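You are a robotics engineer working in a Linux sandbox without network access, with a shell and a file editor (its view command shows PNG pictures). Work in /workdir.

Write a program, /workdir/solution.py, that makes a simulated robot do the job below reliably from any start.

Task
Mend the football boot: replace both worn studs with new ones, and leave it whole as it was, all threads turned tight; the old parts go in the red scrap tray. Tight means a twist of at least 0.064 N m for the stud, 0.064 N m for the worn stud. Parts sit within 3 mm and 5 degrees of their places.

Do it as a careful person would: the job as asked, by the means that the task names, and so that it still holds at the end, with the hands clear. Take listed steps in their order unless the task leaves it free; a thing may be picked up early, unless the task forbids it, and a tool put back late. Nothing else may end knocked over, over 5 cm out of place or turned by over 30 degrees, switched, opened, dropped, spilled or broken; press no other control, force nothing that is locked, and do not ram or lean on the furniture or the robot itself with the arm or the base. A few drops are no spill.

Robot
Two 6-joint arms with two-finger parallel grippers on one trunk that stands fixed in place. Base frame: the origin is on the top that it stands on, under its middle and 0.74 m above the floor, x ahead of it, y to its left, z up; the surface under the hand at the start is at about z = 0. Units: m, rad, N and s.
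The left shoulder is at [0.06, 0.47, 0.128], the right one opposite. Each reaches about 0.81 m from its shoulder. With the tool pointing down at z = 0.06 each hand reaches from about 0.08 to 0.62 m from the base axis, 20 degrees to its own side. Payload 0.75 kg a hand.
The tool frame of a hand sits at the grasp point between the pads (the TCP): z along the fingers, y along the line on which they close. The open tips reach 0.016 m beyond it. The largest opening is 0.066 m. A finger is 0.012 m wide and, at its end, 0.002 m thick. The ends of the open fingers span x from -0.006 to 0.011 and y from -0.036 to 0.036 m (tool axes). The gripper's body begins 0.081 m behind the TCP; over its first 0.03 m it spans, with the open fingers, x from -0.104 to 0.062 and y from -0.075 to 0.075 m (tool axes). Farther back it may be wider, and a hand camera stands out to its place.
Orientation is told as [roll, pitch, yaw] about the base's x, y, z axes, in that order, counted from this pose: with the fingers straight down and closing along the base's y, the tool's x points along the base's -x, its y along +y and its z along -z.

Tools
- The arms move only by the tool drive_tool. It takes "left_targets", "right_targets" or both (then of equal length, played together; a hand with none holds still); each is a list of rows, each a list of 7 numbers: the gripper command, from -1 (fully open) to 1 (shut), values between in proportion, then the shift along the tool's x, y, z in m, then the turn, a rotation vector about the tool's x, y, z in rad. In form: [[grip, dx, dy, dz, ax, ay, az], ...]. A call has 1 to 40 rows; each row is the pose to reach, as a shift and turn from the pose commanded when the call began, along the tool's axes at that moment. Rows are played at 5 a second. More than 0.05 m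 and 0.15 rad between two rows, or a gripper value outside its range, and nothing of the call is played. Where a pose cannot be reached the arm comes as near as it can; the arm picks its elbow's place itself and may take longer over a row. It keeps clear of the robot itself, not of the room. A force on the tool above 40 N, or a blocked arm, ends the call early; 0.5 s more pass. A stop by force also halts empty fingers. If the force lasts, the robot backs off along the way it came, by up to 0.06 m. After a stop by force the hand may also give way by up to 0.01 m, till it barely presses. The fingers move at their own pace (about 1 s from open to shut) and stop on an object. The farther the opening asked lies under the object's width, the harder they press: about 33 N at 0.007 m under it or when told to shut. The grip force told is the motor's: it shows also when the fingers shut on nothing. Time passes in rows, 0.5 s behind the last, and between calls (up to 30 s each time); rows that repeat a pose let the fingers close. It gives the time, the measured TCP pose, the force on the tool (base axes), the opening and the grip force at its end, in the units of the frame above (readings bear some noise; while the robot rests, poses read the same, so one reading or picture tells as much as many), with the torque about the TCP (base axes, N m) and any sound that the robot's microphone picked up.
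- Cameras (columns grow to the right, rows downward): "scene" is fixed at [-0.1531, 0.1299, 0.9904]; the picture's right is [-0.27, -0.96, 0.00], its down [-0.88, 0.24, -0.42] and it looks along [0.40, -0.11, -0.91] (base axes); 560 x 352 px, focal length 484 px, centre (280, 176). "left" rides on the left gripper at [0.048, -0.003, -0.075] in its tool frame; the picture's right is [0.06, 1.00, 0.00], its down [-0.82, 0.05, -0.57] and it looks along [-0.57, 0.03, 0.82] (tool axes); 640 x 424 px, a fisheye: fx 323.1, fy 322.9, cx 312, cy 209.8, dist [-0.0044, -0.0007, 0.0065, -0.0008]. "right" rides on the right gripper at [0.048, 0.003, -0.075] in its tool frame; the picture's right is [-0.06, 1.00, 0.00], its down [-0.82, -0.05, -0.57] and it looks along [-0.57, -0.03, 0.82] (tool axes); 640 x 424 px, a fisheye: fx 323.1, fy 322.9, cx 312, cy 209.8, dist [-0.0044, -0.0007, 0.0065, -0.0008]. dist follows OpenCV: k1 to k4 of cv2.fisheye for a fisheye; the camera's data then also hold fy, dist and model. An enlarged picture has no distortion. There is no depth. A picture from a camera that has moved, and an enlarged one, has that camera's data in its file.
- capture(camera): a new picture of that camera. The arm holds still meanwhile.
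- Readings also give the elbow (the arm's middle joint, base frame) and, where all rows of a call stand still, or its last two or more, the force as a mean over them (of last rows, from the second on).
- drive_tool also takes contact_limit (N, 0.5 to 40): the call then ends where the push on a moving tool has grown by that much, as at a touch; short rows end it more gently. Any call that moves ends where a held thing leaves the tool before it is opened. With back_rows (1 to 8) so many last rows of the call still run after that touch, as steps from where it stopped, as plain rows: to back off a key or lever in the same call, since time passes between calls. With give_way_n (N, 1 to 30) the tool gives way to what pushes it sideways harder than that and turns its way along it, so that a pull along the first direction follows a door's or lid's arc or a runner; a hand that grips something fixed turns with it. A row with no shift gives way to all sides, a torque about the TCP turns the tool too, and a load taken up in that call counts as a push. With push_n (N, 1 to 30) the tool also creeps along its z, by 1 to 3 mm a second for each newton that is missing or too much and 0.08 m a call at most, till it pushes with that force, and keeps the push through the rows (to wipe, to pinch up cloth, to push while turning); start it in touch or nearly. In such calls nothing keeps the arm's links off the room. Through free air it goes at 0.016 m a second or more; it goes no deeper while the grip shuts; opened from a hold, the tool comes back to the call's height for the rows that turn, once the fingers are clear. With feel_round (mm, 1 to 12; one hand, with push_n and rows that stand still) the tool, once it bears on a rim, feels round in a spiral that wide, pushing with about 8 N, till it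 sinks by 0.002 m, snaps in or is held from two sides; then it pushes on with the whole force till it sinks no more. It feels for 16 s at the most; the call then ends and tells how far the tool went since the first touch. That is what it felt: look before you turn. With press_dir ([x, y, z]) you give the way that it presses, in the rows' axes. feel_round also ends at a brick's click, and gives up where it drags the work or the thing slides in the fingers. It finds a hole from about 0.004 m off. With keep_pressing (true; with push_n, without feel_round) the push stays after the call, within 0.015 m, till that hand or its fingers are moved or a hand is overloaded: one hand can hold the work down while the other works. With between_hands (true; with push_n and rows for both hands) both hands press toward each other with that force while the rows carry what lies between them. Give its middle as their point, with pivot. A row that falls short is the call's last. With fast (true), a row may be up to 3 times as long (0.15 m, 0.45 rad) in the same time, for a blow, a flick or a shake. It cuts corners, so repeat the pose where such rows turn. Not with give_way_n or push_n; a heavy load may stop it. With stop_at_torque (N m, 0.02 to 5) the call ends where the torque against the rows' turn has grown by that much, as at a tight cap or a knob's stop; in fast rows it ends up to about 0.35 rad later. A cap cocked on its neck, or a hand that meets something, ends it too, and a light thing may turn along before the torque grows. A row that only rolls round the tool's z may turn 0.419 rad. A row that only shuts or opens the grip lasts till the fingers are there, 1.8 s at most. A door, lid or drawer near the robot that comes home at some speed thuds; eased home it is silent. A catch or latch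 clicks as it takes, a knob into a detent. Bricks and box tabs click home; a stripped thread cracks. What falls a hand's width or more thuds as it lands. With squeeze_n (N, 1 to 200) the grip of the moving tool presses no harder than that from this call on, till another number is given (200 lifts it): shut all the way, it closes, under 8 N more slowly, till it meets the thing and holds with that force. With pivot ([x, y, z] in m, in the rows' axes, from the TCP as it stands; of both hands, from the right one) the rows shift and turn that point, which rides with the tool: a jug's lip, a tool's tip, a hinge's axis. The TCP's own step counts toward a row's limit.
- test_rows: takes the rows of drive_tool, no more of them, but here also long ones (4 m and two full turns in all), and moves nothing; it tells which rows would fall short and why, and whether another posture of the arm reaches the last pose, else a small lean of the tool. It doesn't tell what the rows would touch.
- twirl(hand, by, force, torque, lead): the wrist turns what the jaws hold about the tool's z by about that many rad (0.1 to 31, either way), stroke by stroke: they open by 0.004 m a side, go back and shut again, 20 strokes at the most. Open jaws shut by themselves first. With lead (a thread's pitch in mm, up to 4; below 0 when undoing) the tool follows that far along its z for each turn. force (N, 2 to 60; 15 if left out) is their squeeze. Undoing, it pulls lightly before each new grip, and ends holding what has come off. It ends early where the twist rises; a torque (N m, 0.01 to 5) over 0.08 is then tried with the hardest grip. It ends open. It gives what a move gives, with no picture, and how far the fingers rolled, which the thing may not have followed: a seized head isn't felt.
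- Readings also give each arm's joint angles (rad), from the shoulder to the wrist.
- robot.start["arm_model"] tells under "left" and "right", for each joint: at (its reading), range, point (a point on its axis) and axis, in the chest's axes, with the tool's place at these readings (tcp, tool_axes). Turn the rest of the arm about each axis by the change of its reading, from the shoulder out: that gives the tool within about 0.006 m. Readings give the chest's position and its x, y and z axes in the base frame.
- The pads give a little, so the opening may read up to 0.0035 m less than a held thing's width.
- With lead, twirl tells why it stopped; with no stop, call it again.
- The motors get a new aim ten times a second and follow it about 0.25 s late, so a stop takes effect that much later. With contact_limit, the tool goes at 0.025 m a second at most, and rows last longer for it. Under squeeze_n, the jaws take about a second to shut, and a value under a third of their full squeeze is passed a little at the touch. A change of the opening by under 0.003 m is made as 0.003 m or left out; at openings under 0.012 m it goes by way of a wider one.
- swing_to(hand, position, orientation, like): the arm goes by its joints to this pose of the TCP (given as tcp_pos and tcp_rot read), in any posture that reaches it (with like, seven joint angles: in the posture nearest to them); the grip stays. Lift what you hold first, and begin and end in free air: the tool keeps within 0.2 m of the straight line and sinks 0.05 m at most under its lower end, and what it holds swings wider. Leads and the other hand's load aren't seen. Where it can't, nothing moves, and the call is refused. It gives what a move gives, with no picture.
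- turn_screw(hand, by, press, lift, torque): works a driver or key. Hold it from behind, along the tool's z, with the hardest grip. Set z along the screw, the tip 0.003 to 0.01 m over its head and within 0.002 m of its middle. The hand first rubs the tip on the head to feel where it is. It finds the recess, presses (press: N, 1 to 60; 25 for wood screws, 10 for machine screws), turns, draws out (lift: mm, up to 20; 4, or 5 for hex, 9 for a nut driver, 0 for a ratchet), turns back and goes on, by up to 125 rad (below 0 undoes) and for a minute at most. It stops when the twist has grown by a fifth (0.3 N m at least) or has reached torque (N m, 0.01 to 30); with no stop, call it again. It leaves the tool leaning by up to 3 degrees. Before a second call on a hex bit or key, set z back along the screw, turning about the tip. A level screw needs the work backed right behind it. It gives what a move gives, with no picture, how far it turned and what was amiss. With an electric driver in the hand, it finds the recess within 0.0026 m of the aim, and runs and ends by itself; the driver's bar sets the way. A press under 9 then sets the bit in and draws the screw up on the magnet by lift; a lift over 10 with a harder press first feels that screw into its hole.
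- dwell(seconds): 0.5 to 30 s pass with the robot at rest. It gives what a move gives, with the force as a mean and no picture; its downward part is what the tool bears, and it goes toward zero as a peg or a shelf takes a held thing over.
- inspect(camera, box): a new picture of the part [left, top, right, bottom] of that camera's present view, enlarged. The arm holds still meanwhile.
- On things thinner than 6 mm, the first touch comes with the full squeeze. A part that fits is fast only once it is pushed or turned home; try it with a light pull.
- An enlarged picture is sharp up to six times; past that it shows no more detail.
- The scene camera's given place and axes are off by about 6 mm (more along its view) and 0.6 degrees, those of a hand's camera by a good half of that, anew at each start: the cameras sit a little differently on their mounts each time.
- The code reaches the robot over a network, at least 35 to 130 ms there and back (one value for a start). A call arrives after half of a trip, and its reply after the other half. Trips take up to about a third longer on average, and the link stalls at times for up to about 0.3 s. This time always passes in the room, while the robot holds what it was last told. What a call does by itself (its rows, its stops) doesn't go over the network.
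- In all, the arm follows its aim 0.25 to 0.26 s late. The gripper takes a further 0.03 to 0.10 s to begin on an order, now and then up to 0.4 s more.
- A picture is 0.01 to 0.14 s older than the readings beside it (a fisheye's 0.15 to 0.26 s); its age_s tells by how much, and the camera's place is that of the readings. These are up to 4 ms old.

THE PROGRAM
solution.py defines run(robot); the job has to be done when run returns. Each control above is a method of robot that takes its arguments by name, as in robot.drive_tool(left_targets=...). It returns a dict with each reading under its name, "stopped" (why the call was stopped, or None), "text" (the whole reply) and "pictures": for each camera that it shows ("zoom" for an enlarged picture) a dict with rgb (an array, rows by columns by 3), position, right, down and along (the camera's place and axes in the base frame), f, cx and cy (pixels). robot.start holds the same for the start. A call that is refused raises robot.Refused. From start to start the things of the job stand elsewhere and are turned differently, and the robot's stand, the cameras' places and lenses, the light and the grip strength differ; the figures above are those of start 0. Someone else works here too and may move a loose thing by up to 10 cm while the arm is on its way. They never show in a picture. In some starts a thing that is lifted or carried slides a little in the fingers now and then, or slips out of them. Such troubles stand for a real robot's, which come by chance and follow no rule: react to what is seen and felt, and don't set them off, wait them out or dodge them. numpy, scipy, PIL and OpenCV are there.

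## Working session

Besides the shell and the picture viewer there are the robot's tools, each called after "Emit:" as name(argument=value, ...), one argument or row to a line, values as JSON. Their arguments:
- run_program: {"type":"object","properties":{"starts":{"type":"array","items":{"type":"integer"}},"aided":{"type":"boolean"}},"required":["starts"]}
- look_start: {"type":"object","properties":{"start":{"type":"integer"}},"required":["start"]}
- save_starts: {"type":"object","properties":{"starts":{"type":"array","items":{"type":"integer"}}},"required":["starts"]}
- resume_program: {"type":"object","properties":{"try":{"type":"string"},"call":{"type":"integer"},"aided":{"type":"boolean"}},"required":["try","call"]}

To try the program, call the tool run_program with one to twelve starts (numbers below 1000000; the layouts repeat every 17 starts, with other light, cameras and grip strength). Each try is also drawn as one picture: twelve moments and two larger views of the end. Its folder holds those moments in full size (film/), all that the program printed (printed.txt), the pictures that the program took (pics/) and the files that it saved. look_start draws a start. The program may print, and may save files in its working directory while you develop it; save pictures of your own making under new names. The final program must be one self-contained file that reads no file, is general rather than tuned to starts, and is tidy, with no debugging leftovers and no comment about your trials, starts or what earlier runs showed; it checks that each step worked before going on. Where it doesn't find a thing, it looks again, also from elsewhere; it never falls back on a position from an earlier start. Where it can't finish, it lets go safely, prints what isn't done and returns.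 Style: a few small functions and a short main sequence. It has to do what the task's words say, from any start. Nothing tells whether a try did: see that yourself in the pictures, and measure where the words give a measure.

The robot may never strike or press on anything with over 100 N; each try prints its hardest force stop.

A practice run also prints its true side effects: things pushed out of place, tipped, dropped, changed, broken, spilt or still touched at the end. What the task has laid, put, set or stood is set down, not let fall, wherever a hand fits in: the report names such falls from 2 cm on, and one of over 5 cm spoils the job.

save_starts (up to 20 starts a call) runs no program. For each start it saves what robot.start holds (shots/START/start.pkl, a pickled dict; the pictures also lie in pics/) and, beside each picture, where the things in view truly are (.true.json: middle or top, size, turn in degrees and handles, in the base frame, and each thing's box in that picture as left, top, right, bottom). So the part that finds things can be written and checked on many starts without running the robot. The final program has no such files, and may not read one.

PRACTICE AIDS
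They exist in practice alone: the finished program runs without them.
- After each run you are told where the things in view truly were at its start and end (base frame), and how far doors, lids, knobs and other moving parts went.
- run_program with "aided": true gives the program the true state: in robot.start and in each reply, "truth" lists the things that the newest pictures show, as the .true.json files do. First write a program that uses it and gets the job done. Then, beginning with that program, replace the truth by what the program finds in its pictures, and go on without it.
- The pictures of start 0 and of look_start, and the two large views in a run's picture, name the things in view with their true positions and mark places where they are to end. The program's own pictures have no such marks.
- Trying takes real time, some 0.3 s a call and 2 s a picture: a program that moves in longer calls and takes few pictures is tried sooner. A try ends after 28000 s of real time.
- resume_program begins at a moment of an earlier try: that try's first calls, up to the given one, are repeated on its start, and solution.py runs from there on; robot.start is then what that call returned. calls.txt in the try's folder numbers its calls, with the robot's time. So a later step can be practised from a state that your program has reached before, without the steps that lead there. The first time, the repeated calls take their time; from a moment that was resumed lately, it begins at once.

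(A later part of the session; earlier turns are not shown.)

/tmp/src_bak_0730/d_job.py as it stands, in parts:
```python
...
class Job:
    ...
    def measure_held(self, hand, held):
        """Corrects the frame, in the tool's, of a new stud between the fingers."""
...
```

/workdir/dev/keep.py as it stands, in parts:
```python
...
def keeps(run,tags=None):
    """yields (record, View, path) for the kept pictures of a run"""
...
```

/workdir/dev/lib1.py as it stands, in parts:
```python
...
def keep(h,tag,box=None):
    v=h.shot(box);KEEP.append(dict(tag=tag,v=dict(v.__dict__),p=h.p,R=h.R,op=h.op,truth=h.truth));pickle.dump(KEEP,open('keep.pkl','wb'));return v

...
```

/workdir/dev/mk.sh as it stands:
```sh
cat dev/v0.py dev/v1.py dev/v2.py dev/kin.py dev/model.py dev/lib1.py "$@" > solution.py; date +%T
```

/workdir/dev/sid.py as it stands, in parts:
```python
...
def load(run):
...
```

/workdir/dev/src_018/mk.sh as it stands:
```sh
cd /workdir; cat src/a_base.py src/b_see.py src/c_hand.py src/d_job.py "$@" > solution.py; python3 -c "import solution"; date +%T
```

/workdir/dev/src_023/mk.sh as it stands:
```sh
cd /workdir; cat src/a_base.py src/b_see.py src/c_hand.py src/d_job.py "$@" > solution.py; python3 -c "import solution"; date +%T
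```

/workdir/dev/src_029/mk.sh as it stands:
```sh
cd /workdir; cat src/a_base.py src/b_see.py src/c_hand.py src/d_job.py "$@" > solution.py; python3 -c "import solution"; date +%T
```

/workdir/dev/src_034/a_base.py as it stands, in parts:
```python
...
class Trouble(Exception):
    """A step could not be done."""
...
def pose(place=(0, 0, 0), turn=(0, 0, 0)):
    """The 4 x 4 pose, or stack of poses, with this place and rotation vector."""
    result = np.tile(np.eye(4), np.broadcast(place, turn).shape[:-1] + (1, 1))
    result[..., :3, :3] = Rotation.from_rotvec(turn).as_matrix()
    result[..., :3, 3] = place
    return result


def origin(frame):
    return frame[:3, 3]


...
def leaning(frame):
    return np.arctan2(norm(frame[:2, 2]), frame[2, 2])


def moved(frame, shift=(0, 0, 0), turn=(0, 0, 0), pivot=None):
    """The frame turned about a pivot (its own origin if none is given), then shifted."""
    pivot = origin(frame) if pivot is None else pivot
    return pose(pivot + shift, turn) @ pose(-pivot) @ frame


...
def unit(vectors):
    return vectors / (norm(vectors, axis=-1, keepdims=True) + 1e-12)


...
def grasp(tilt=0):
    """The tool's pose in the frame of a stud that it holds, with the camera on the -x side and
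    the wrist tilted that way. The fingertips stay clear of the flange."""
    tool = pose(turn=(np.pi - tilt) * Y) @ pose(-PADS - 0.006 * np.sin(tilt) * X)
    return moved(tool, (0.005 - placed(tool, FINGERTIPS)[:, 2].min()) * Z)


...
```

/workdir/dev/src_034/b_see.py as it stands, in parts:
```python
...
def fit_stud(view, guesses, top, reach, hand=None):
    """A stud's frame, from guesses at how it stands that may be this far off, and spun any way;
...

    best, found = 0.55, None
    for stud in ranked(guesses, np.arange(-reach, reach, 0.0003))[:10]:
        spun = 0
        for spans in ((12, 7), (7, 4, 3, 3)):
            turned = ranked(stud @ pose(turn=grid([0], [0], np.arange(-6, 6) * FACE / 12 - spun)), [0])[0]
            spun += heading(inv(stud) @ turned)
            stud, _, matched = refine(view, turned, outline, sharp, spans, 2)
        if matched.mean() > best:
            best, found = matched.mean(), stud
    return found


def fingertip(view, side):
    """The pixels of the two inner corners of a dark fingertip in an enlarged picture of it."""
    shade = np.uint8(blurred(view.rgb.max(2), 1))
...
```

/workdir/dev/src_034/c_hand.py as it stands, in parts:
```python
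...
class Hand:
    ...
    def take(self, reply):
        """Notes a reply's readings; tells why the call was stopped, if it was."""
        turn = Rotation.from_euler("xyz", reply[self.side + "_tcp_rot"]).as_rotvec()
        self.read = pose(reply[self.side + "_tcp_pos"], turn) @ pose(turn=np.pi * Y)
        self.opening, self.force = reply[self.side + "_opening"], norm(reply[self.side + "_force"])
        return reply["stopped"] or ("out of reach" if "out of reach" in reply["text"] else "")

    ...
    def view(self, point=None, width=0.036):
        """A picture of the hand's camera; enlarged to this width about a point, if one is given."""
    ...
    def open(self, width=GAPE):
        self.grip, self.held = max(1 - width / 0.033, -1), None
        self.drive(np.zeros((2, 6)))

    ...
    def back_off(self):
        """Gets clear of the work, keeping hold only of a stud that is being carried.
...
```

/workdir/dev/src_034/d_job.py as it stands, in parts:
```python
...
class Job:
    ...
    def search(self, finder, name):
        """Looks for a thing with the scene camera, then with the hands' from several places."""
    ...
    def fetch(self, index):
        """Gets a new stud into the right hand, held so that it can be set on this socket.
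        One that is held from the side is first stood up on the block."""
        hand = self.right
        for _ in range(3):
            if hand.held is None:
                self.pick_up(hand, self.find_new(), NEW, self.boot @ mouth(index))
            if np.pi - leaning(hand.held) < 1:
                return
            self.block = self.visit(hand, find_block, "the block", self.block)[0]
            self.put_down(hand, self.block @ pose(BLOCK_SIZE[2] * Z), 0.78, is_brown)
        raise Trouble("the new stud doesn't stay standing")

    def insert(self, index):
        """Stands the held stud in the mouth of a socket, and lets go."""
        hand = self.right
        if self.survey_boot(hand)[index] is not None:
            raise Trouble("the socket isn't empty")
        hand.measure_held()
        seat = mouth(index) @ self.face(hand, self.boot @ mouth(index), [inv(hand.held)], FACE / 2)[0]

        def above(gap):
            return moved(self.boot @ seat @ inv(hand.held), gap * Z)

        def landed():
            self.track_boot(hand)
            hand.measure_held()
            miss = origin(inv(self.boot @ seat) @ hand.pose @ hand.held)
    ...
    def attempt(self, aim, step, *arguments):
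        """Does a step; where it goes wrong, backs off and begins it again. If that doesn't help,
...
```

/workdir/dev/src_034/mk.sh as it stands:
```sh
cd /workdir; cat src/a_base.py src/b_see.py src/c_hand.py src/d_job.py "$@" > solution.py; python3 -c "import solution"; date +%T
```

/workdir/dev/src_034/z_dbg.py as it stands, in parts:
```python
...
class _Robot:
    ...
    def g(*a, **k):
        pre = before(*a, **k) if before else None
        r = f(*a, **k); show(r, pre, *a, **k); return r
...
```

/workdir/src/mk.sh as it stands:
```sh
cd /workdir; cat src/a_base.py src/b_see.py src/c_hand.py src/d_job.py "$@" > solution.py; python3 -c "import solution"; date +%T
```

View /workdir/dev/a.png

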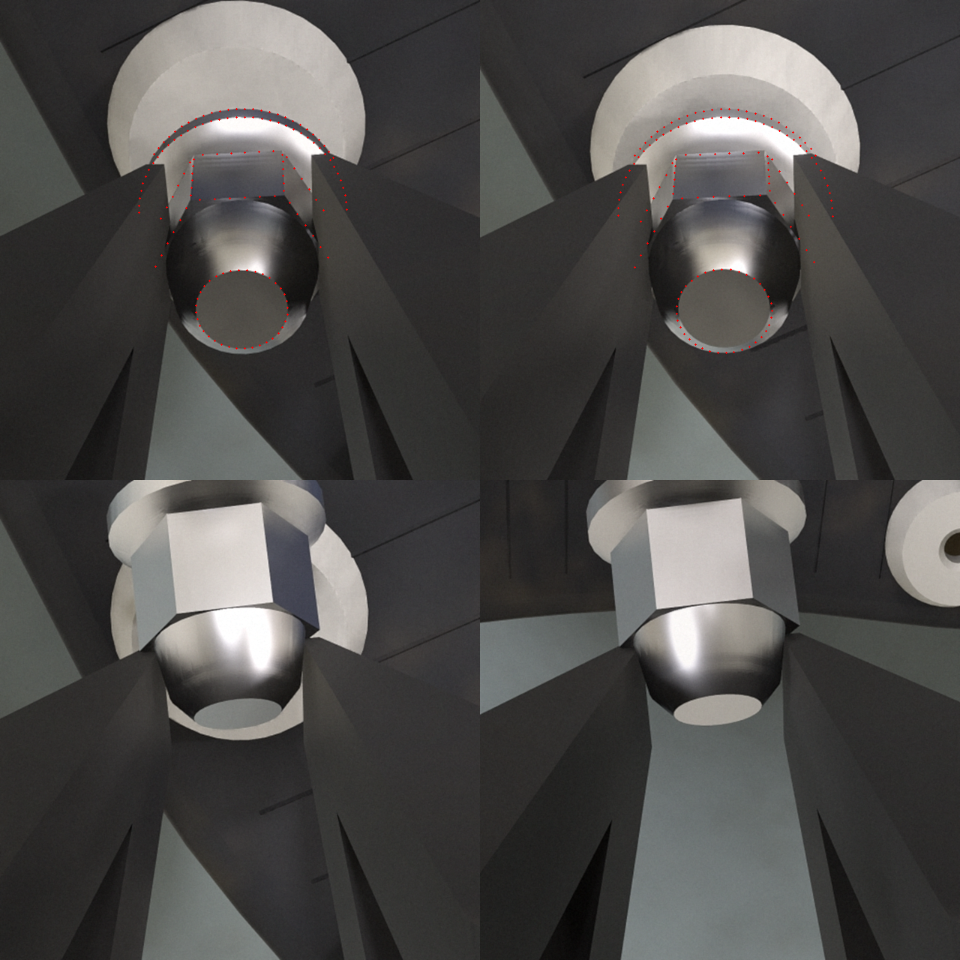

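```bash
cd /workdir; cat > dev/t41.py <<'E'
import re,glob,numpy as np
np.set_printoptions(precision=1,suppress=True)
rows=[]
for f in sorted(glob.glob('runs/0[23][349]_start*/log.txt')):
    prev=None
    for l in open(f):
        if 'picked' in l: prev=None
        m=re.search(r'#(\d+)\]    held \[(.*?)\] ax\[(.*?)\] yaw(\S+) op(\S+) q(\S+) in boot \[(.*?)\]',l)
        if m:
            p=np.array(m[2].split(),float); ax=np.array(m[3].split(),float); q=float(m[6]); b=np.array(m[7].split(),float)
            if prev is not None:
                d=p-prev[0]; s=np.array([48,3,-75])-p; s/=np.linalg.norm(s); dep=d@s; lat=np.linalg.norm(d-dep*s)
                rows.append((q,dep,lat,np.linalg.norm(ax-prev[1]),b[2],f,m[1]))
            prev=(p,ax)
print(len(rows)); a=np.array([r[:5] for r in rows])
print('q pct',np.percentile(a[:,0],[0,1,5,10,25,50])*100)
for r in rows:
    if r[0]<0.75 or abs(r[1])>1 or r[2]>1: print('q%.2f depth%.1f lat%.1f swing%.1f z%.1f'%r[:5],*r[5:])
E
python3 dev/t41.py; grep -c "begin insert" runs/0[23][349]_start*/log.txt | awk -F: '{s+=$2} END{print s}'; grep -h "want\[0. 0. 8.\]" runs/0[23][349]_start*/log.txt | wc -l;  grep "want\[0. 0. 8.\]" runs/0[23][349]_start*/log.txt
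```

```text
260
q pct [55.  57.2 72.6 83.  86.  89. ]
q0.89 depth1.2 lat0.5 swing0.2 z153.0 runs/023_start11/log.txt 314
q0.56 depth3.6 lat0.2 swing2.0 z156.3 runs/023_start11/log.txt 751
q0.85 depth-5.4 lat1.9 swing0.9 z153.1 runs/023_start11/log.txt 758
q0.93 depth-2.3 lat1.4 swing0.5 z172.5 runs/023_start13/log.txt 755
q0.84 depth0.8 lat1.1 swing0.1 z187.5 runs/023_start14/log.txt 285
q0.96 depth-0.6 lat1.1 swing0.8 z157.5 runs/023_start16/log.txt 327
q0.88 depth-6.0 lat4.7 swing0.8 z153.2 runs/023_start19/log.txt 764
q0.86 depth-0.3 lat1.4 swing0.2 z190.1 runs/023_start3/log.txt 277
q0.93 depth-0.8 lat1.1 swing0.1 z174.5 runs/023_start3/log.txt 728
q0.89 depth0.8 lat1.0 swing0.1 z188.5 runs/023_start6/log.txt 288
q0.95 depth0.1 lat1.1 swing0.1 z177.3 runs/023_start6/log.txt 735
q0.55 depth4.0 lat0.4 swing3.1 z157.2 runs/023_start6/log.txt 757
q0.88 depth-3.9 lat1.0 swing1.0 z154.8 runs/023_start6/log.txt 764
q0.87 depth-0.2 lat1.1 swing0.1 z183.8 runs/023_start8/log.txt 276
q0.73 depth0.2 lat0.6 swing0.5 z160.0 runs/023_start8/log.txt 300
q0.62 depth0.8 lat0.7 swing2.1 z153.2 runs/023_start8/log.txt 312
q0.88 depth-0.6 lat1.1 swing0.2 z189.2 runs/023_start8/log.txt 734
q0.92 depth-2.3 lat1.5 swing0.6 z175.0 runs/023_start9/log.txt 910
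q0.90 depth-0.5 lat1.5 swing0.4 z152.8 runs/023_start9/log.txt 933
q0.84 depth0.7 lat1.3 swing0.1 z188.4 runs/029_start14/log.txt 297
q0.65 depth2.2 lat0.6 swing1.2 z160.5 runs/029_start14/log.txt 305
q0.85 depth0.4 lat1.1 swing0.1 z186.9 runs/029_start14/log.txt 755
q0.84 depth-0.0 lat1.6 swing0.7 z152.6 runs/029_start17/log.txt 310
q0.90 depth0.5 lat1.5 swing0.7 z152.8 runs/029_start18/log.txt 301
q0.87 depth-0.3 lat1.3 swing0.1 z191.1 runs/029_start20/log.txt 280
q0.92 depth0.6 lat1.1 swing0.1 z178.8 runs/029_start21/log.txt 755
q0.61 depth4.1 lat0.3 swing1.2 z156.3 runs/029_start22/log.txt 782
q0.86 depth-4.8 lat1.7 swing0.3 z152.6 runs/029_start22/log.txt 789
q0.91 depth-2.4 lat0.3 swing0.4 z178.0 runs/029_start29/log.txt 721
q0.86 depth0.3 lat1.9 swing0.2 z187.8 runs/029_start31/log.txt 271
q0.63 depth2.5 lat0.2 swing1.5 z161.8 runs/029_start31/log.txt 289
q0.84 depth0.2 lat1.1 swing0.1 z186.4 runs/029_start31/log.txt 757
q0.92 depth-1.4 lat1.4 swing0.1 z158.5 runs/029_start33/log.txt 314
q0.93 depth1.2 lat0.4 swing1.2 z159.7 runs/029_start33/log.txt 815
q0.92 depth0.1 lat1.6 swing4.5 z157.9 runs/029_start36/log.txt 757
q0.87 depth0.0 lat1.2 swing0.1 z191.8 runs/029_start9/log.txt 304
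q0.87 depth1.3 lat2.6 swing2.8 z152.8 runs/029_start9/log.txt 326
q0.93 depth-1.7 lat1.0 swing0.3 z180.6 runs/029_start9/log.txt 784
q0.89 depth0.3 lat1.2 swing0.2 z189.1 runs/033_start10/log.txt 406
q0.91 depth1.5 lat1.8 swing0.7 z183.7 runs/033_start10/log.txt 1030
q0.89 depth0.0 lat1.2 swing0.1 z190.9 runs/033_start3/log.txt 510
q0.85 depth-0.6 lat1.1 swing0.1 z183.9 runs/033_start3/log.txt 1064
q0.61 depth0.1 lat0.5 swing0.1 z186.0 runs/033_start33/log.txt 554
q0.55 depth-0.2 lat0.4 swing2.6 z158.9 runs/033_start33/log.txt 564
q0.65 depth1.5 lat0.5 swing0.2 z153.6 runs/033_start33/log.txt 575
q0.87 depth-1.9 lat1.0 swing0.1 z186.5 runs/033_start67/log.txt 429
q0.61 depth-0.6 lat1.1 swing0.2 z182.2 runs/033_start8/log.txt 583
q0.62 depth0.5 lat0.3 swing0.4 z159.7 runs/033_start8/log.txt 592
q0.58 depth-0.6 lat0.3 swing0.3 z153.7 runs/033_start8/log.txt 601
q0.60 depth3.8 lat0.6 swing2.0 z157.0 runs/034_start11/log.txt 847
q0.83 depth0.4 lat1.3 swing0.1 z188.0 runs/034_start13/log.txt 280
q0.93 depth-1.0 lat1.7 swing0.7 z185.7 runs/034_start13/log.txt 795
q0.97 depth0.5 lat1.6 swing1.4 z153.0 runs/034_start16/log.txt 368
q0.94 depth-1.8 lat1.8 swing1.4 z188.5 runs/034_start16/log.txt 931
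q0.95 depth-2.0 lat2.0 swing0.4 z153.0 runs/034_start16/log.txt 951
q0.94 depth-1.2 lat0.2 swing0.9 z161.0 runs/034_start33/log.txt 861
q0.86 depth0.7 lat1.2 swing0.3 z189.7 runs/034_start4/log.txt 319
q0.88 depth0.2 lat1.2 swing0.1 z179.0 runs/034_start4/log.txt 823
q0.88 depth-2.2 lat2.2 swing0.3 z185.3 runs/034_start84/log.txt 359
q0.92 depth-1.8 lat3.5 swing3.1 z152.7 runs/034_start84/log.txt 384
q0.93 depth-1.4 lat1.2 swing0.2 z174.3 runs/034_start84/log.txt 915
q0.89 depth-1.0 lat2.7 swing1.1 z152.9 runs/034_start84/log.txt 941
93
2
runs/029_start22/log.txt:[1126 #783]       nudge want[0. 0. 8.] got[1. 0. 9.] op12.2 F[-0.1, -0.3, -0.8]
runs/034_start11/log.txt:[1219 #848]       nudge want[0. 0. 8.] got[0.2 0.2 3.8] op12.0 F[-1.4, -2.0, -1.6]
```

```bash
cd /workdir; ls dev/*.py | tr '\n' ' '; ls runs | grep -E "^02[4-8]"; sed -n '/^_run = run/,$p' runs/024*/solution.py | head -60; grep -n "inspect" runs/034_start11/calls.txt | sed -n '1,2p'; sed -n 850,864p runs/034_start11/calls.txt | cut -c1-140; grep -m2 mount runs/034_start11/log.txt
```

```text
dev/a7.py dev/a7b.py dev/e1.py dev/e10.py dev/e11.py dev/e2.py dev/e3.py dev/e4.py dev/e5.py dev/e6.py dev/e7.py dev/e8.py dev/e9.py dev/keep.py dev/kin.py dev/lay.py dev/lib0.py dev/lib1.py dev/model.py dev/mont.py dev/pl.py dev/plan.py dev/reach.py dev/s0.py dev/s1.py dev/s2.py dev/sa.py dev/sb.py dev/seq.py dev/sid.py dev/solution_031.py dev/t1.py dev/t2.py dev/t3.py dev/t4.py dev/t40.py dev/t41.py dev/t5.py dev/t6.py dev/tb.py dev/tb2.py dev/tc.py dev/tf.py dev/tf2.py dev/tg.py dev/tile.py dev/to.py dev/ts.py dev/tso.py dev/tsy.py dev/tsz.py dev/v0.py dev/v1.py dev/v2.py dev/x1.py dev/x2.py dev/x3.py dev/x4.py dev/x5.py dev/x6.py dev/x7.py dev/x8.py dev/x9.py 024_start14
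025_start14
026_start14
027_start14
028_start14
4:4 5.0 s inspect
6:6 6.3 s inspect
850 1221.1 s dwell
851 1221.2 s capture
852 1222.5 s dwell
853 1222.6 s inspect
854 1227.6 s dwell
855 1227.7 s inspect
856 1233.1 s dwell
857 1233.2 s inspect
858 1239.7 s dwell
859 1240.8 s drive_tool
860 1241.9 s dwell
861 1243.1 s drive_tool
862 1244.5 s drive_tool
863 1245.5 s drive_tool
864 1248.1 s drive_tool
[8 #7] left mount [ 3.5 -2.  -1.3]
[15 #14] right mount [-4.4 -1.2  8. ]
```

```bash
cd /workdir; cat dev/x6.py | head -40; python3 - <<'E'
import re
s=open('src/b_see.py').read()
old="""        if matched.mean() > best:
            best, found = matched.mean(), stud
    return found
"""
new="""        if matched.mean() > best:
            best, found = matched.mean(), stud
    if hand is not None and found is not None and best < 0.75:  # too little shows to tell its distance
        sight = unit(origin(found) - origin(view.pose))
        return moved(found, sight * (sight @ origin(guesses.mean(0) - found)))
    return found
"""
assert old in s
open('src/b_see.py','w').write(s.replace(old,new))
s=open('src/d_job.py').read()
old='''        One that is held from the side is first stood up on the block."""'''
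new='''        One that is held from the side, or has swung out of sight, is first stood up on the block."""'''
assert old in s; s=s.replace(old,new)
old='''            if np.pi - leaning(hand.held) < 1:
                return
'''
new='''            if np.pi - leaning(hand.held) < 1:
                with suppress(Trouble):
                    return hand.measure_held()
'''
assert old in s; s=s.replace(old,new)
old='''            raise Trouble("the socket isn't empty")
        hand.measure_held()
'''
new='''            raise Trouble("the socket isn't empty")
'''
assert old in s; s=s.replace(old,new)
open('src/d_job.py','w').write(s)
E
cat > dev/t42.py <<'E'
exec(open('dev/keep.py').read())
class H: pass
for run,pic in (('023_start11',751),('023_start6',757),('029_start22',782),('034_start11',847),('029_start14',305),('029_start31',289),('033_start33',575)):
    for k,v,p in keeps(run,['stud']):
        if k['pic']==pic:
            h=H(); h.pose=k['hand']; g=k['guesses']; f=fit_stud(v,g,k['top'],k['reach'],h)
            print(run,'guess',origin(inv(h.pose)@g[8])*1e3,'old',origin(inv(h.pose)@k['out'])*1e3,'new',origin(inv(h.pose)@f)*1e3)
E
python3 dev/t42.py
```

```text
import numpy as np
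G=1-0.028/0.033
def show(tag, r):
    t=[(x['centre'],x['yaw'],x['tilt']) for x in r.get('truth') or [] if x['name'] in('stud','football boot') and 'centre' in x and (x['name']!='stud' or abs(x['centre'][0]-0.295)<0.025 and abs(x['centre'][1]-0.03)<0.04)]
    print(tag, r.get('t'), r.get('left_tcp_pos'), r.get('left_opening'), r.get('left_force'), str(r.get('stopped'))[:40], t)
def roll(robot, a, dz=0, g=1, **k):
    n=int(abs(a)/0.4)+1
    show(f'roll{a}/{dz}', robot.drive_tool(left_targets=[[g,0,0,dz*min(i,1),0,0,a*min(i/n,1)] for i in range(1,n+2)], **k))
def lift(robot, d, g=1):
    show(f'lift{d}', robot.drive_tool(left_targets=[[g,0,0,-d,0,0,0]]*3))
023_start11 guess [-0.7  0.4 21.2] old [ 0.9  0.3 18. ] new [-0.6  0.2 21. ]
023_start6 guess [-0.3 -0.8 20.5] old [ 1.2 -0.5 16.8] new [-0.5 -0.6 20.1]
029_start22 guess [-0.8 -0.7 18.5] old [ 1.2 -0.8 15. ] new [-0.4 -1.  18.5]
034_start11 guess [ 0.1  0.2 22.8] old [ 1.5  0.8 19.3] new [-0.1  0.7 22.4]
029_start14 guess [-0.3 -0.1 20.3] old [ 0.4  0.3 18.1] new [-0.6  0.3 19.9]
029_start31 guess [-0.3  1.2 20.1] old [ 0.8  1.2 17.8] new [-0.3  1.  19.8]
033_start33 guess [ 7.7 -1.1 23.7] old [ 8.5 -0.7 22.5] new [ 8.  -0.8 23.6]
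```

```bash
cd /workdir; ls shots | tr '\n' ' '; cat > dev/x10.py <<'E'

def _run(robot):
    robot.start = pickle.load(open('/workdir/shots/11/start.pkl', 'rb'))
    job = Job(robot)
    r = robot.dwell(seconds=0.5)
    for h in job.hands: h.take(r)
    job.left.mount, job.right.mount = np.array([3.5, -2, -1.3]) * 1e-3, np.array([-4.4, -1.2, 8]) * 1e-3
    job.boot = pose([0.2354, -0.0127, 0], np.radians(-92) * Z)
    h = job.right; h.grip = 1; h.held = inv(grasp()); h.held[2, 3] = 0.0228
    for h in job.hands: h.back_off()
    job.attempt("screwing a new stud in tight", job.renew, 2)
    job.attempt("leaving the boot whole", job.check)
    job.attempt("taking the hands clear", job.park)
E
sh src/mk.sh src/z_dbg.py dev/x10.py
```

```text
0 1 10 11 12 13 14 15 16 2 3 4 5 6 7 8 9 22:40:13
```

Emit:
resume_program(
  try="034_start11",
  call=857,
  aided=true,
)

```text
start 11: the program ran to its end; ended at 1927 s after 469 calls; force stops 0; side effects: none; picture: runs/035_start11/film.png
truly, at the start (base frame, m): football boot middle [0.236, -0.015, 0.074], turned -90.0 degrees; stud middle [0.104, -0.156, 0.037], turned -86.0 degrees; stud middle [0.258, -0.116, 0.154], turned -90.0 degrees; stud middle [0.208, 0.0, 0.154], turned -90.0 degrees; stud middle [0.107, -0.206, 0.037], turned -86.0 degrees; stud middle [0.209, 0.05, 0.154], turned -90.0 degrees; stud middle [0.263, 0.05, 0.154], turned -90.0 degrees; worn stud middle [0.216, -0.116, 0.152], turned -90.0 degrees; worn stud middle [0.264, 0.0, 0.152], turned -90.0 degrees; red scrap tray top [0.1, 0.224, 0.004], turned -92.0 degrees; stud block middle [0.106, -0.181, 0.015], turned -86.0 degrees; red scrap tray middle [0.1, 0.224, 0.013], turned -92.0 degrees
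truly, at the end (base frame, m): football boot middle [0.236, -0.015, 0.074], turned -90.0 degrees; stud middle [0.215, -0.116, 0.154], turned -77.0 degrees; stud middle [0.257, -0.116, 0.154], turned -90.0 degrees; stud middle [0.208, 0.0, 0.154], turned -90.0 degrees; stud middle [0.199, -0.124, 0.022], turned -140.0 degrees; stud middle [0.209, 0.05, 0.154], turned -90.0 degrees; stud middle [0.263, 0.05, 0.154], turned -90.0 degrees; worn stud middle [0.108, 0.21, 0.013], turned 144.0 degrees; worn stud middle [0.101, 0.237, 0.013], turned 96.0 degrees; red scrap tray top [0.1, 0.224, 0.004], turned -92.0 degrees; red scrap tray middle [0.1, 0.224, 0.013], turned -92.0 degrees; stud block middle [0.105, -0.182, 0.015], turned -87.0 degrees
Not done: screwing a new stud in tight (the fallen stud can't be seen)
Not done: leaving the boot whole (not every socket holds a good stud)
real 652 s
[1251 #12] ?? TROUBLE ("the stud doesn't show clearly",) f[236 -15  74]-90/0 s[ 215 -116  
[1263 #16] ?? TROUBLE ('the right hand was stopped on its way',) f[236 -15  74]-90/0 s[ 21
[1348 #72] ?? TROUBLE ("the fallen stud can't be seen",) f[236 -15  74]-90/0 s[ 215 -116  
[1433 #128] ?? TROUBLE ("the fallen stud can't be seen",) f[236 -15  74]-90/0 s[ 215 -116
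```

```bash
cd /workdir; head -40 runs/035_start11/log.txt | cut -c1-330; ls runs/035_start11/pics | head -20
```

```text
[1239 #5]       nudge want[ 0.  0. 10.] got[-0.1  0.2 11.9] op12.0 F[-2.2, -4.0, -1.8]
[1240 #6]    withdrew [-0.3  0.1 32.9]
[1240 #6] == begin fetch
[1241 #8] ?  stud fit failed, share 0.34 reach 0.0040 n17
[1246 #10] ?  stud fit failed, share 0.33 reach 0.0070 n17
[1251 #12] ?  stud fit failed, share 0.35 reach 0.0100 n17
[1251 #12] ?? TROUBLE ("the stud doesn't show clearly",) f[236 -15  74]-90/0 s[ 215 -116  154]-77/0 s[ 257 -116  154]-90/0 s[208   0 154]-90/0 s[260  -8 193]-117/45 s[209  50 154]-90/0 s[263  50 154]-90/0 w[108 210  13]144/34 w[101 237  13]96/34 s[ 105 -182   15]-87/0 r[100 224  13]-92/0
[1261 #15]    find_block [ 102. -172.    0.] ax[0. 0.] yaw90.0
[1263 #16]    !! drive_tool stopped in row 7 (right hand): the held thing left the tool; the commanded pose is now the ['heard: thud', 'stopped in row 7 (right hand): the held thing left the tool; the commanded pose is now the measured one']
[1263 #16] ?? TROUBLE ('the right hand was stopped on its way',) f[236 -15  74]-90/0 s[ 215 -116  154]-77/0 s[ 257 -116  154]-90/0 s[208   0 154]-90/0 s[ 199 -124   22]-140/105 s[209  50 154]-90/0 s[263  50 154]-90/0 w[108 210  13]144/34 w[101 237  13]96/34 s[ 105 -182   15]-87/0 r[100 224  13]-92/0
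[1267 #20]    released at [ 189.1 -305.   256.6] ax[0.5 0.8] yaw-0.3 F[-0.1, -0.5, 0.9] stud lean 1
[1271 #23]    level r n321 b6 slant[0.7 1. ] rise-0.3 -> [238.4 -15. ] -92.4 | tool in it [ 28.   -2.  287.6] ax[-0.5 -0.9] yaw90.4
[1271 #23]    sockets nn.nnn
[1271 #23] == begin fetch
[1276 #25]    find_block [ 103.1 -171.8    0. ] ax[0. 0.] yaw92.2
[1281 #29]    find_block [ 107. -180.    0.] ax[0. 0.] yaw90.0
[1281 #29]    spares []
[1285 #33]    level r n328 b6 slant[0.8 0.9] rise-0.2 -> [238.5 -14.6] -92.4 | tool in it [ 30.    0.9 293.1] ax[-0.5 -0.3] yaw90.0
[1285 #33]    sockets nn.nnn
[1287 #35]    adrift [] []
[1291 #37]    fallen [] [('s', ([ 199., -124.,   22.]), -140.0, 105), ('w', ([108., 210.,  13.]), 144.0, 34), ('w', ([101., 237.,  13.]), 96.0, 34)]
[1295 #40]    fallen [] [('s', ([ 199., -124.,   22.]), -140.0, 105), ('w', ([108., 210.,  13.]), 144.0, 34), ('w', ([101., 237.,  13.]), 96.0, 34)]
[1301 #44]    fallen [] [('s', ([ 199., -124.,   22.]), -140.0, 105), ('w', ([108., 210.,  13.]), 144.0, 34), ('w', ([101., 237.,  13.]), 96.0, 34)]
[1308 #48]    fallen [] [('s', ([ 199., -124.,   22.]), -140.0, 105), ('w', ([108., 210.,  13.]), 144.0, 34), ('w', ([101., 237.,  13.]), 96.0, 34)]
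[1316 #52]    fallen [] [('s', ([ 199., -124.,   22.]), -140.0, 105), ('w', ([108., 210.,  13.]), 144.0, 34), ('w', ([101., 237.,  13.]), 96.0, 34)]
[1323 #56]    fallen [] [('s', ([ 199., -124.,   22.]), -140.0, 105), ('w', ([108., 210.,  13.]), 144.0, 34), ('w', ([101., 237.,  13.]), 96.0, 34)]
[1328 #60]    fallen [] [('s', ([ 199., -124.,   22.]), -140.0, 105), ('w', ([108., 210.,  13.]), 144.0, 34), ('w', ([101., 237.,  13.]), 96.0, 34)]
[1336 #66]    fallen [] [('s', ([ 199., -124.,   22.]), -140.0, 105), ('w', ([108., 210.,  13.]), 144.0, 34), ('w', ([101., 237.,  13.]), 96.0, 34)]
[1344 #71]    fallen [] [('s', ([ 199., -124.,   22.]), -140.0, 105), ('w', ([108., 210.,  13.]), 144.0, 34), ('w', ([101., 237.,  13.]), 96.0, 34)]
[1348 #72] ?? TROUBLE ("the fallen stud can't be seen",) f[236 -15  74]-90/0 s[ 215 -116  154]-77/0 s[ 257 -116  154]-90/0 s[208   0 154]-90/0 s[ 199 -124   22]-140/105 s[209  50 154]-90/0 s[263  50 154]-90/0 w[108 210  13]144/34 w[101 237  13]96/34 r[100 224  13]-92/0 s[ 105 -182   15]-87/0
[1356 #79]    level r n327 b6 slant[0.7 1. ] rise-0.2 -> [237.9 -14.6] -92.4 | tool in it [ 28.4   4.2 285.9] ax[-0.2 -0.4] yaw90.0
[1356 #79]    sockets nn.nnn
[1356 #79] == begin fetch
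[1361 #81]    find_block [ 102. -172.    0.] ax[0. 0.] yaw90.0
[1366 #85]    find_block [ 107. -180.    0.] ax[0. 0.] yaw90.0
[1366 #85]    spares []
[1371 #89]    level r n336 b6 slant[0.6 0.8] rise-0.4 -> [238.7 -15.1] -92.4 | tool in it [ 28.5  -1.1 292. ] ax[-0.3 -0. ] yaw90.3
[1371 #89]    sockets nn.nnn
[1373 #91]    adrift [] []
[1376 #93]    fallen [] [('s', ([ 199., -124.,   22.]), -140.0, 105), ('w', ([108., 210.,  13.]), 144.0, 34), ('w', ([101., 237.,  13.]), 96.0, 34)]
1002_scene.json
1002_scene.png
1006_right.json
1006_right.png
1010_right.json
1010_right.png
1012_right.json
1012_right.png
1014_scene.json
1014_scene.png
1017_left.json
1017_left.png
1021_right.json
1021_right.png
1025_left.json
1025_left.png
1029_right.json
1029_right.png
1033_left.json
1033_left.png
```

View /workdir/runs/035_start11/film.png

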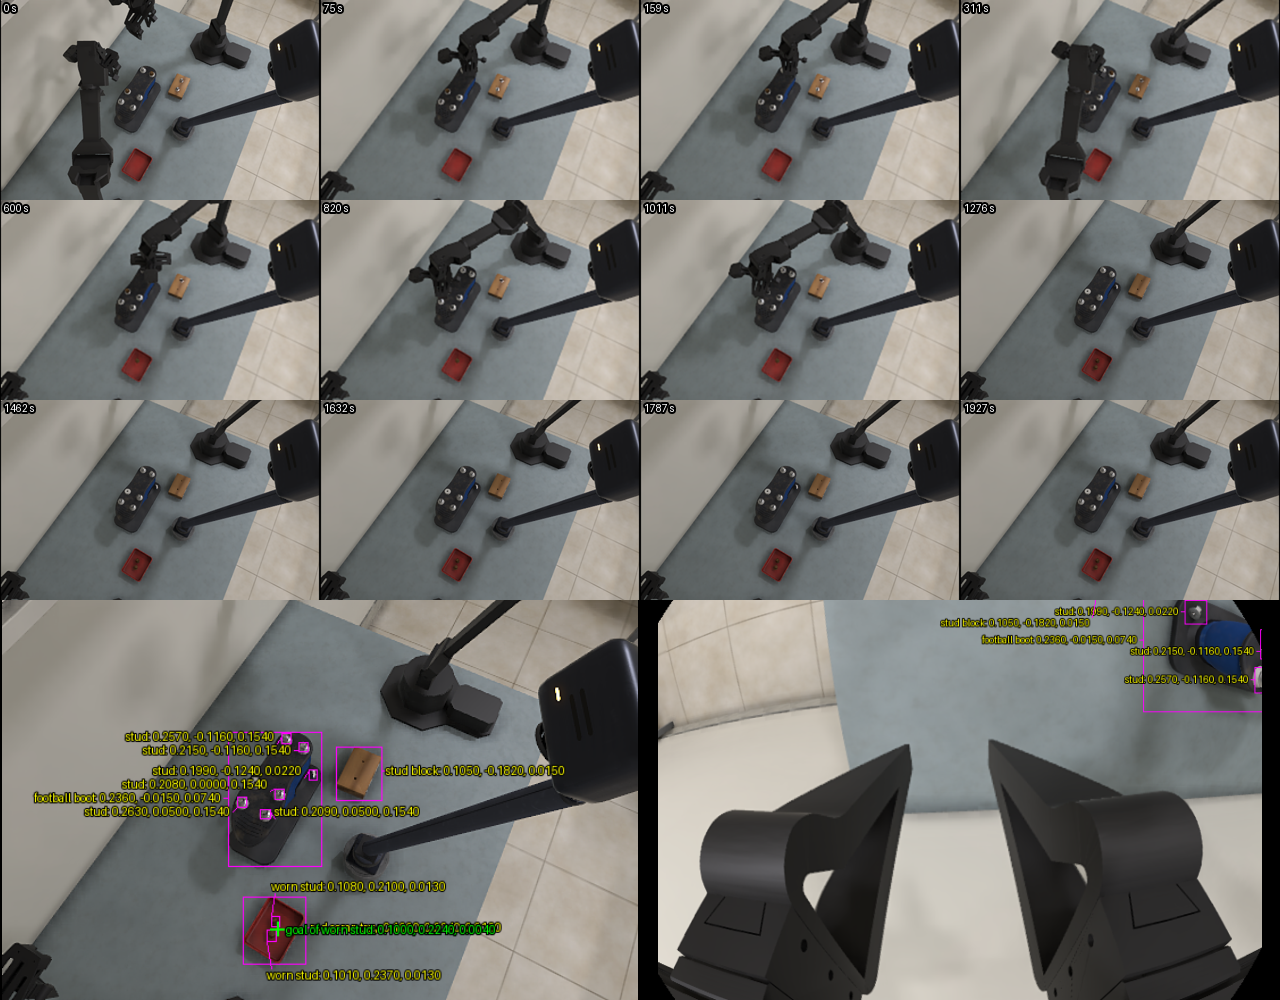

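```bash
cd /workdir; sed -i 's/^    h = job.right; h.grip = 1/    job.block = pose([0.1083, -0.1784, 0], np.radians(91.4) * Z)\n&/' dev/x10.py; sed -i 's/range(8):\n            try/X/' dev/x10.py; sh src/mk.sh src/z_dbg.py dev/x10.py
```

```text
23:14:50
```

Emit:
resume_program(
  try="034_start11",
  call=857,
  aided=true,
)

```text
start 11: the program ran to its end; ended at 1703 s after 312 calls; force stops 0; side effects: none; picture: runs/036_start11/film.png
truly, at the start (base frame, m): football boot middle [0.236, -0.015, 0.074], turned -90.0 degrees; stud middle [0.104, -0.156, 0.037], turned -86.0 degrees; stud middle [0.258, -0.116, 0.154], turned -90.0 degrees; stud middle [0.208, 0.0, 0.154], turned -90.0 degrees; stud middle [0.107, -0.206, 0.037], turned -86.0 degrees; stud middle [0.209, 0.05, 0.154], turned -90.0 degrees; stud middle [0.263, 0.05, 0.154], turned -90.0 degrees; worn stud middle [0.216, -0.116, 0.152], turned -90.0 degrees; worn stud middle [0.264, 0.0, 0.152], turned -90.0 degrees; red scrap tray top [0.1, 0.224, 0.004], turned -92.0 degrees; stud block middle [0.106, -0.181, 0.015], turned -86.0 degrees; red scrap tray middle [0.1, 0.224, 0.013], turned -92.0 degrees
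truly, at the end (base frame, m): football boot middle [0.236, -0.015, 0.074], turned -90.0 degrees; stud middle [0.216, -0.116, 0.154], turned -77.0 degrees; stud middle [0.258, -0.116, 0.154], turned -90.0 degrees; stud middle [0.208, 0.0, 0.154], turned -90.0 degrees; stud middle [0.264, 0.001, 0.154], turned -136.0 degrees; stud middle [0.209, 0.05, 0.154], turned -90.0 degrees; stud middle [0.263, 0.05, 0.154], turned -90.0 degrees; worn stud middle [0.108, 0.21, 0.013], turned 144.0 degrees; worn stud middle [0.101, 0.237, 0.013], turned 96.0 degrees; red scrap tray top [0.1, 0.224, 0.004], turned -92.0 degrees; red scrap tray middle [0.1, 0.224, 0.013], turned -92.0 degrees; stud block middle [0.105, -0.182, 0.015], turned -87.0 degrees
real 668 s
[1252 #12] ?? TROUBLE ("the stud doesn't show clearly",) f[236 -15  74]-90/0 s[ 215 -116
```

```bash
cd /workdir; head -44 runs/036_start11/log.txt | cut -c1-220
```

```text
[1239 #5]       nudge want[ 0.  0. 10.] got[-0.3  0.5 11.6] op12.0 F[-0.7, -1.1, 0.4]
[1240 #6]    withdrew [-0.3 -0.1 32.5]
[1240 #6] == begin fetch
[1241 #8] ?  stud fit failed, share 0.36 reach 0.0040 n17
[1246 #10] ?  stud fit failed, share 0.35 reach 0.0070 n17
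[1252 #12] ?  stud fit failed, share 0.36 reach 0.0100 n17
[1252 #12] ?? TROUBLE ("the stud doesn't show clearly",) f[236 -15  74]-90/0 s[ 215 -116  154]-77/0 s[ 257 -116  154]-90/0 s[208   0 154]-90/0 s[260  -9 193]-117/45 s[209  50 154]-90/0 s[263  50 154]-90/0 w[108 210  13]1
[1262 #17]    find_block [ 110.7 -182.7    0. ] ax[0. 0.] yaw91.5
[1267 #20]    is_brown share 0.75
[1268 #21]       nudge want[  0.8   0.3 -10.2] got[ -0.   -1.3 -13.9] op12.0 F[0.3, 0.3, 1.2]
[1269 #22]       nudge want[0.8 1.6 3.7] got[ 1.3 -1.   1.8] op12.0 F[-0.1, -1.7, 0.4]
[1269 #22]    settle 2 its err [-0.5  2.5  1.9] [0.8 0.1 0.1] F[-0.1, -1.7, 0.4] slack100.9 tilt0
[1272 #23]    !! drive_tool stopped in row 10 (right hand): the force on the tool changed by as much as was asked; the []
[1273 #24]    !! drive_tool stopped in row 3 (right hand): the force on the tool changed by as much as was asked; the  []
[1274 #25]    !! drive_tool stopped in row 3 (right hand): the force on the tool changed by as much as was asked; the  []
[1275 #26]    released at [ 112.2 -179.3   58.4] ax[-0.   0.2] yaw91.3 F[-0.1, 0.5, -0.7] stud lean 0
[1278 #28]    withdrew [ 0.3 -2.2 30.9]
[1278 #28]    set down [ 110.7 -182.7   54.8] ax[-0.  0.] yaw91.5
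[1283 #31]    find_block [ 102. -172.    0.] ax[0. 0.] yaw90.0
[1289 #35]    find_block [ 110.7 -182.6    0. ] ax[0. 0.] yaw92.0
[1289 #35]    spares [([ 112.9, -185.6])]
[1290 #37]    loose [ 116.2 -190.6   42.5] ax[-35.6  41.7] yaw120.3 lean107 q0.84 moved[-0.8 -0.2  2.2] [('s', ([ 107., -185.,   38.]), -164.0, 105)]
[1302 #40]    settle 1 its err [-0.6 -2.4 -0.3] [-1.  -0.  -0.3] F[0.5, 0.1, 1.5] slack115.5 tilt17
[1303 #42]    loose [ 112.9 -187.2   42.3] ax[-36.1  41.7] yaw139.5 lean106 q0.86 moved[-3.3  3.3 -0.1] [('s', ([ 107., -185.,   38.]), -164.0, 105)]
[1308 #43]       nudge want[  0.1  -4.8 -22. ] got[ -0.1  -5.9 -29.4] op28.0 F[-0.3, 0.4, 1.6]
[1309 #44]       nudge want[0.2 1.1 7.4] got[-0.1 -1.5  1.2] op28.0 F[-0.3, 0.2, -2.2]
[1310 #45]    settle 3 its err [-0.8 -0.9 -0.6] [-0.1  0.   0.2] F[0.4, -0.1, -1.6] slack128.6 tilt16
[1312 #47]    loose [ 112.1 -187.2   42.2] ax[-36.1  41.6] yaw139.5 lean106 q0.89 moved[-0.8  0.  -0.1] [('s', ([ 107., -185.,   38.]), -164.0, 105)]
[1316 #49]    settle 2 its err [-0.6 -0.6  0.9] [ 0.7  0.1 -0.1] F[-0.6, -2.1, -0.3] slack123.2 tilt16
[1317 #51]    loose [ 111.7 -187.2   41.8] ax[-36.2  41.6] yaw121.8 lean106 q0.86 moved[-0.4 -0.  -0.4] [('s', ([ 107., -185.,   38.]), -164.0, 105)]
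[1320 #52]    settle 1 its err [-0.6 -0.2  0.1] [ 0.4 -0.2 -0.2] F[0.3, 0.2, 0.9] slack121.0 tilt16
[1322 #53]    shut 13.6 [-1.7, 0.8, 4.9]
[1323 #54]    picked, lifted [ 0.1 -0.4  8.8] op 13.6
[1329 #57]    find_block [ 111. -182.    0.] ax[0. 0.] yaw90.0
[1335 #60]    is_brown share 1.00
[1336 #61]       nudge want[ -0.2  -3.7 -17.6] got[ -2.8  -6.1 -22.9] op13.6 F[-0.1, -0.4, 0.2]
[1337 #62]       nudge want[2.5 2.4 5.2] got[1.7 0.5 3.3] op13.6 F[0.1, -0.2, -1.9]
[1337 #62]    settle 2 its err [0.8 1.8 2. ] [ 0.5 -0.2 -0.1] F[0.1, -0.2, -1.9] slack64.8 tilt45
[1340 #63]    !! drive_tool stopped in row 12 (right hand): the force on the tool changed by as much as was asked; the []
[1342 #64]    !! drive_tool stopped in row 3 (right hand): the force on the tool changed by as much as was asked; the  []
[1343 #65]    released at [ 114.8 -180.3   52.4] ax[-20.2  35.3] yaw120.2 F[-0.4, 0.9, 2.2] stud lean 44
[1346 #67]    withdrew [ 0.  -0.7 31.2]
[1346 #67]    set down [ 112.3 -184.7   50.1] ax[-20.7  34.7] yaw120.4
[1352 #70]    find_block [ 102. -172.    0.] ax[0. 0.] yaw90.0
```

```bash
cd /workdir; sh src/mk.sh; cp -r src dev/src_037; cp solution.py dev/solution_037.py; grep -n "DBG\|truth\|open(" solution.py | grep -v "def open\|\.open(" | head; tail -12 solution.py
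```

```text
23:27:10
                    self.put_down(hand, pose(origin(hand.home) * [1, 0.9, 0]), 1.75)


def run(robot):
    job = Job(robot)
    job.attempt("the whole job", job.prepare)
    for index in job.worn:
        job.attempt("putting a worn stud in the tray", job.remove, index)
        job.attempt("screwing a new stud in tight", job.renew, index)
    if job.worn:
        job.attempt("leaving the boot whole", job.check)
    job.attempt("taking the hands clear", job.park)
```

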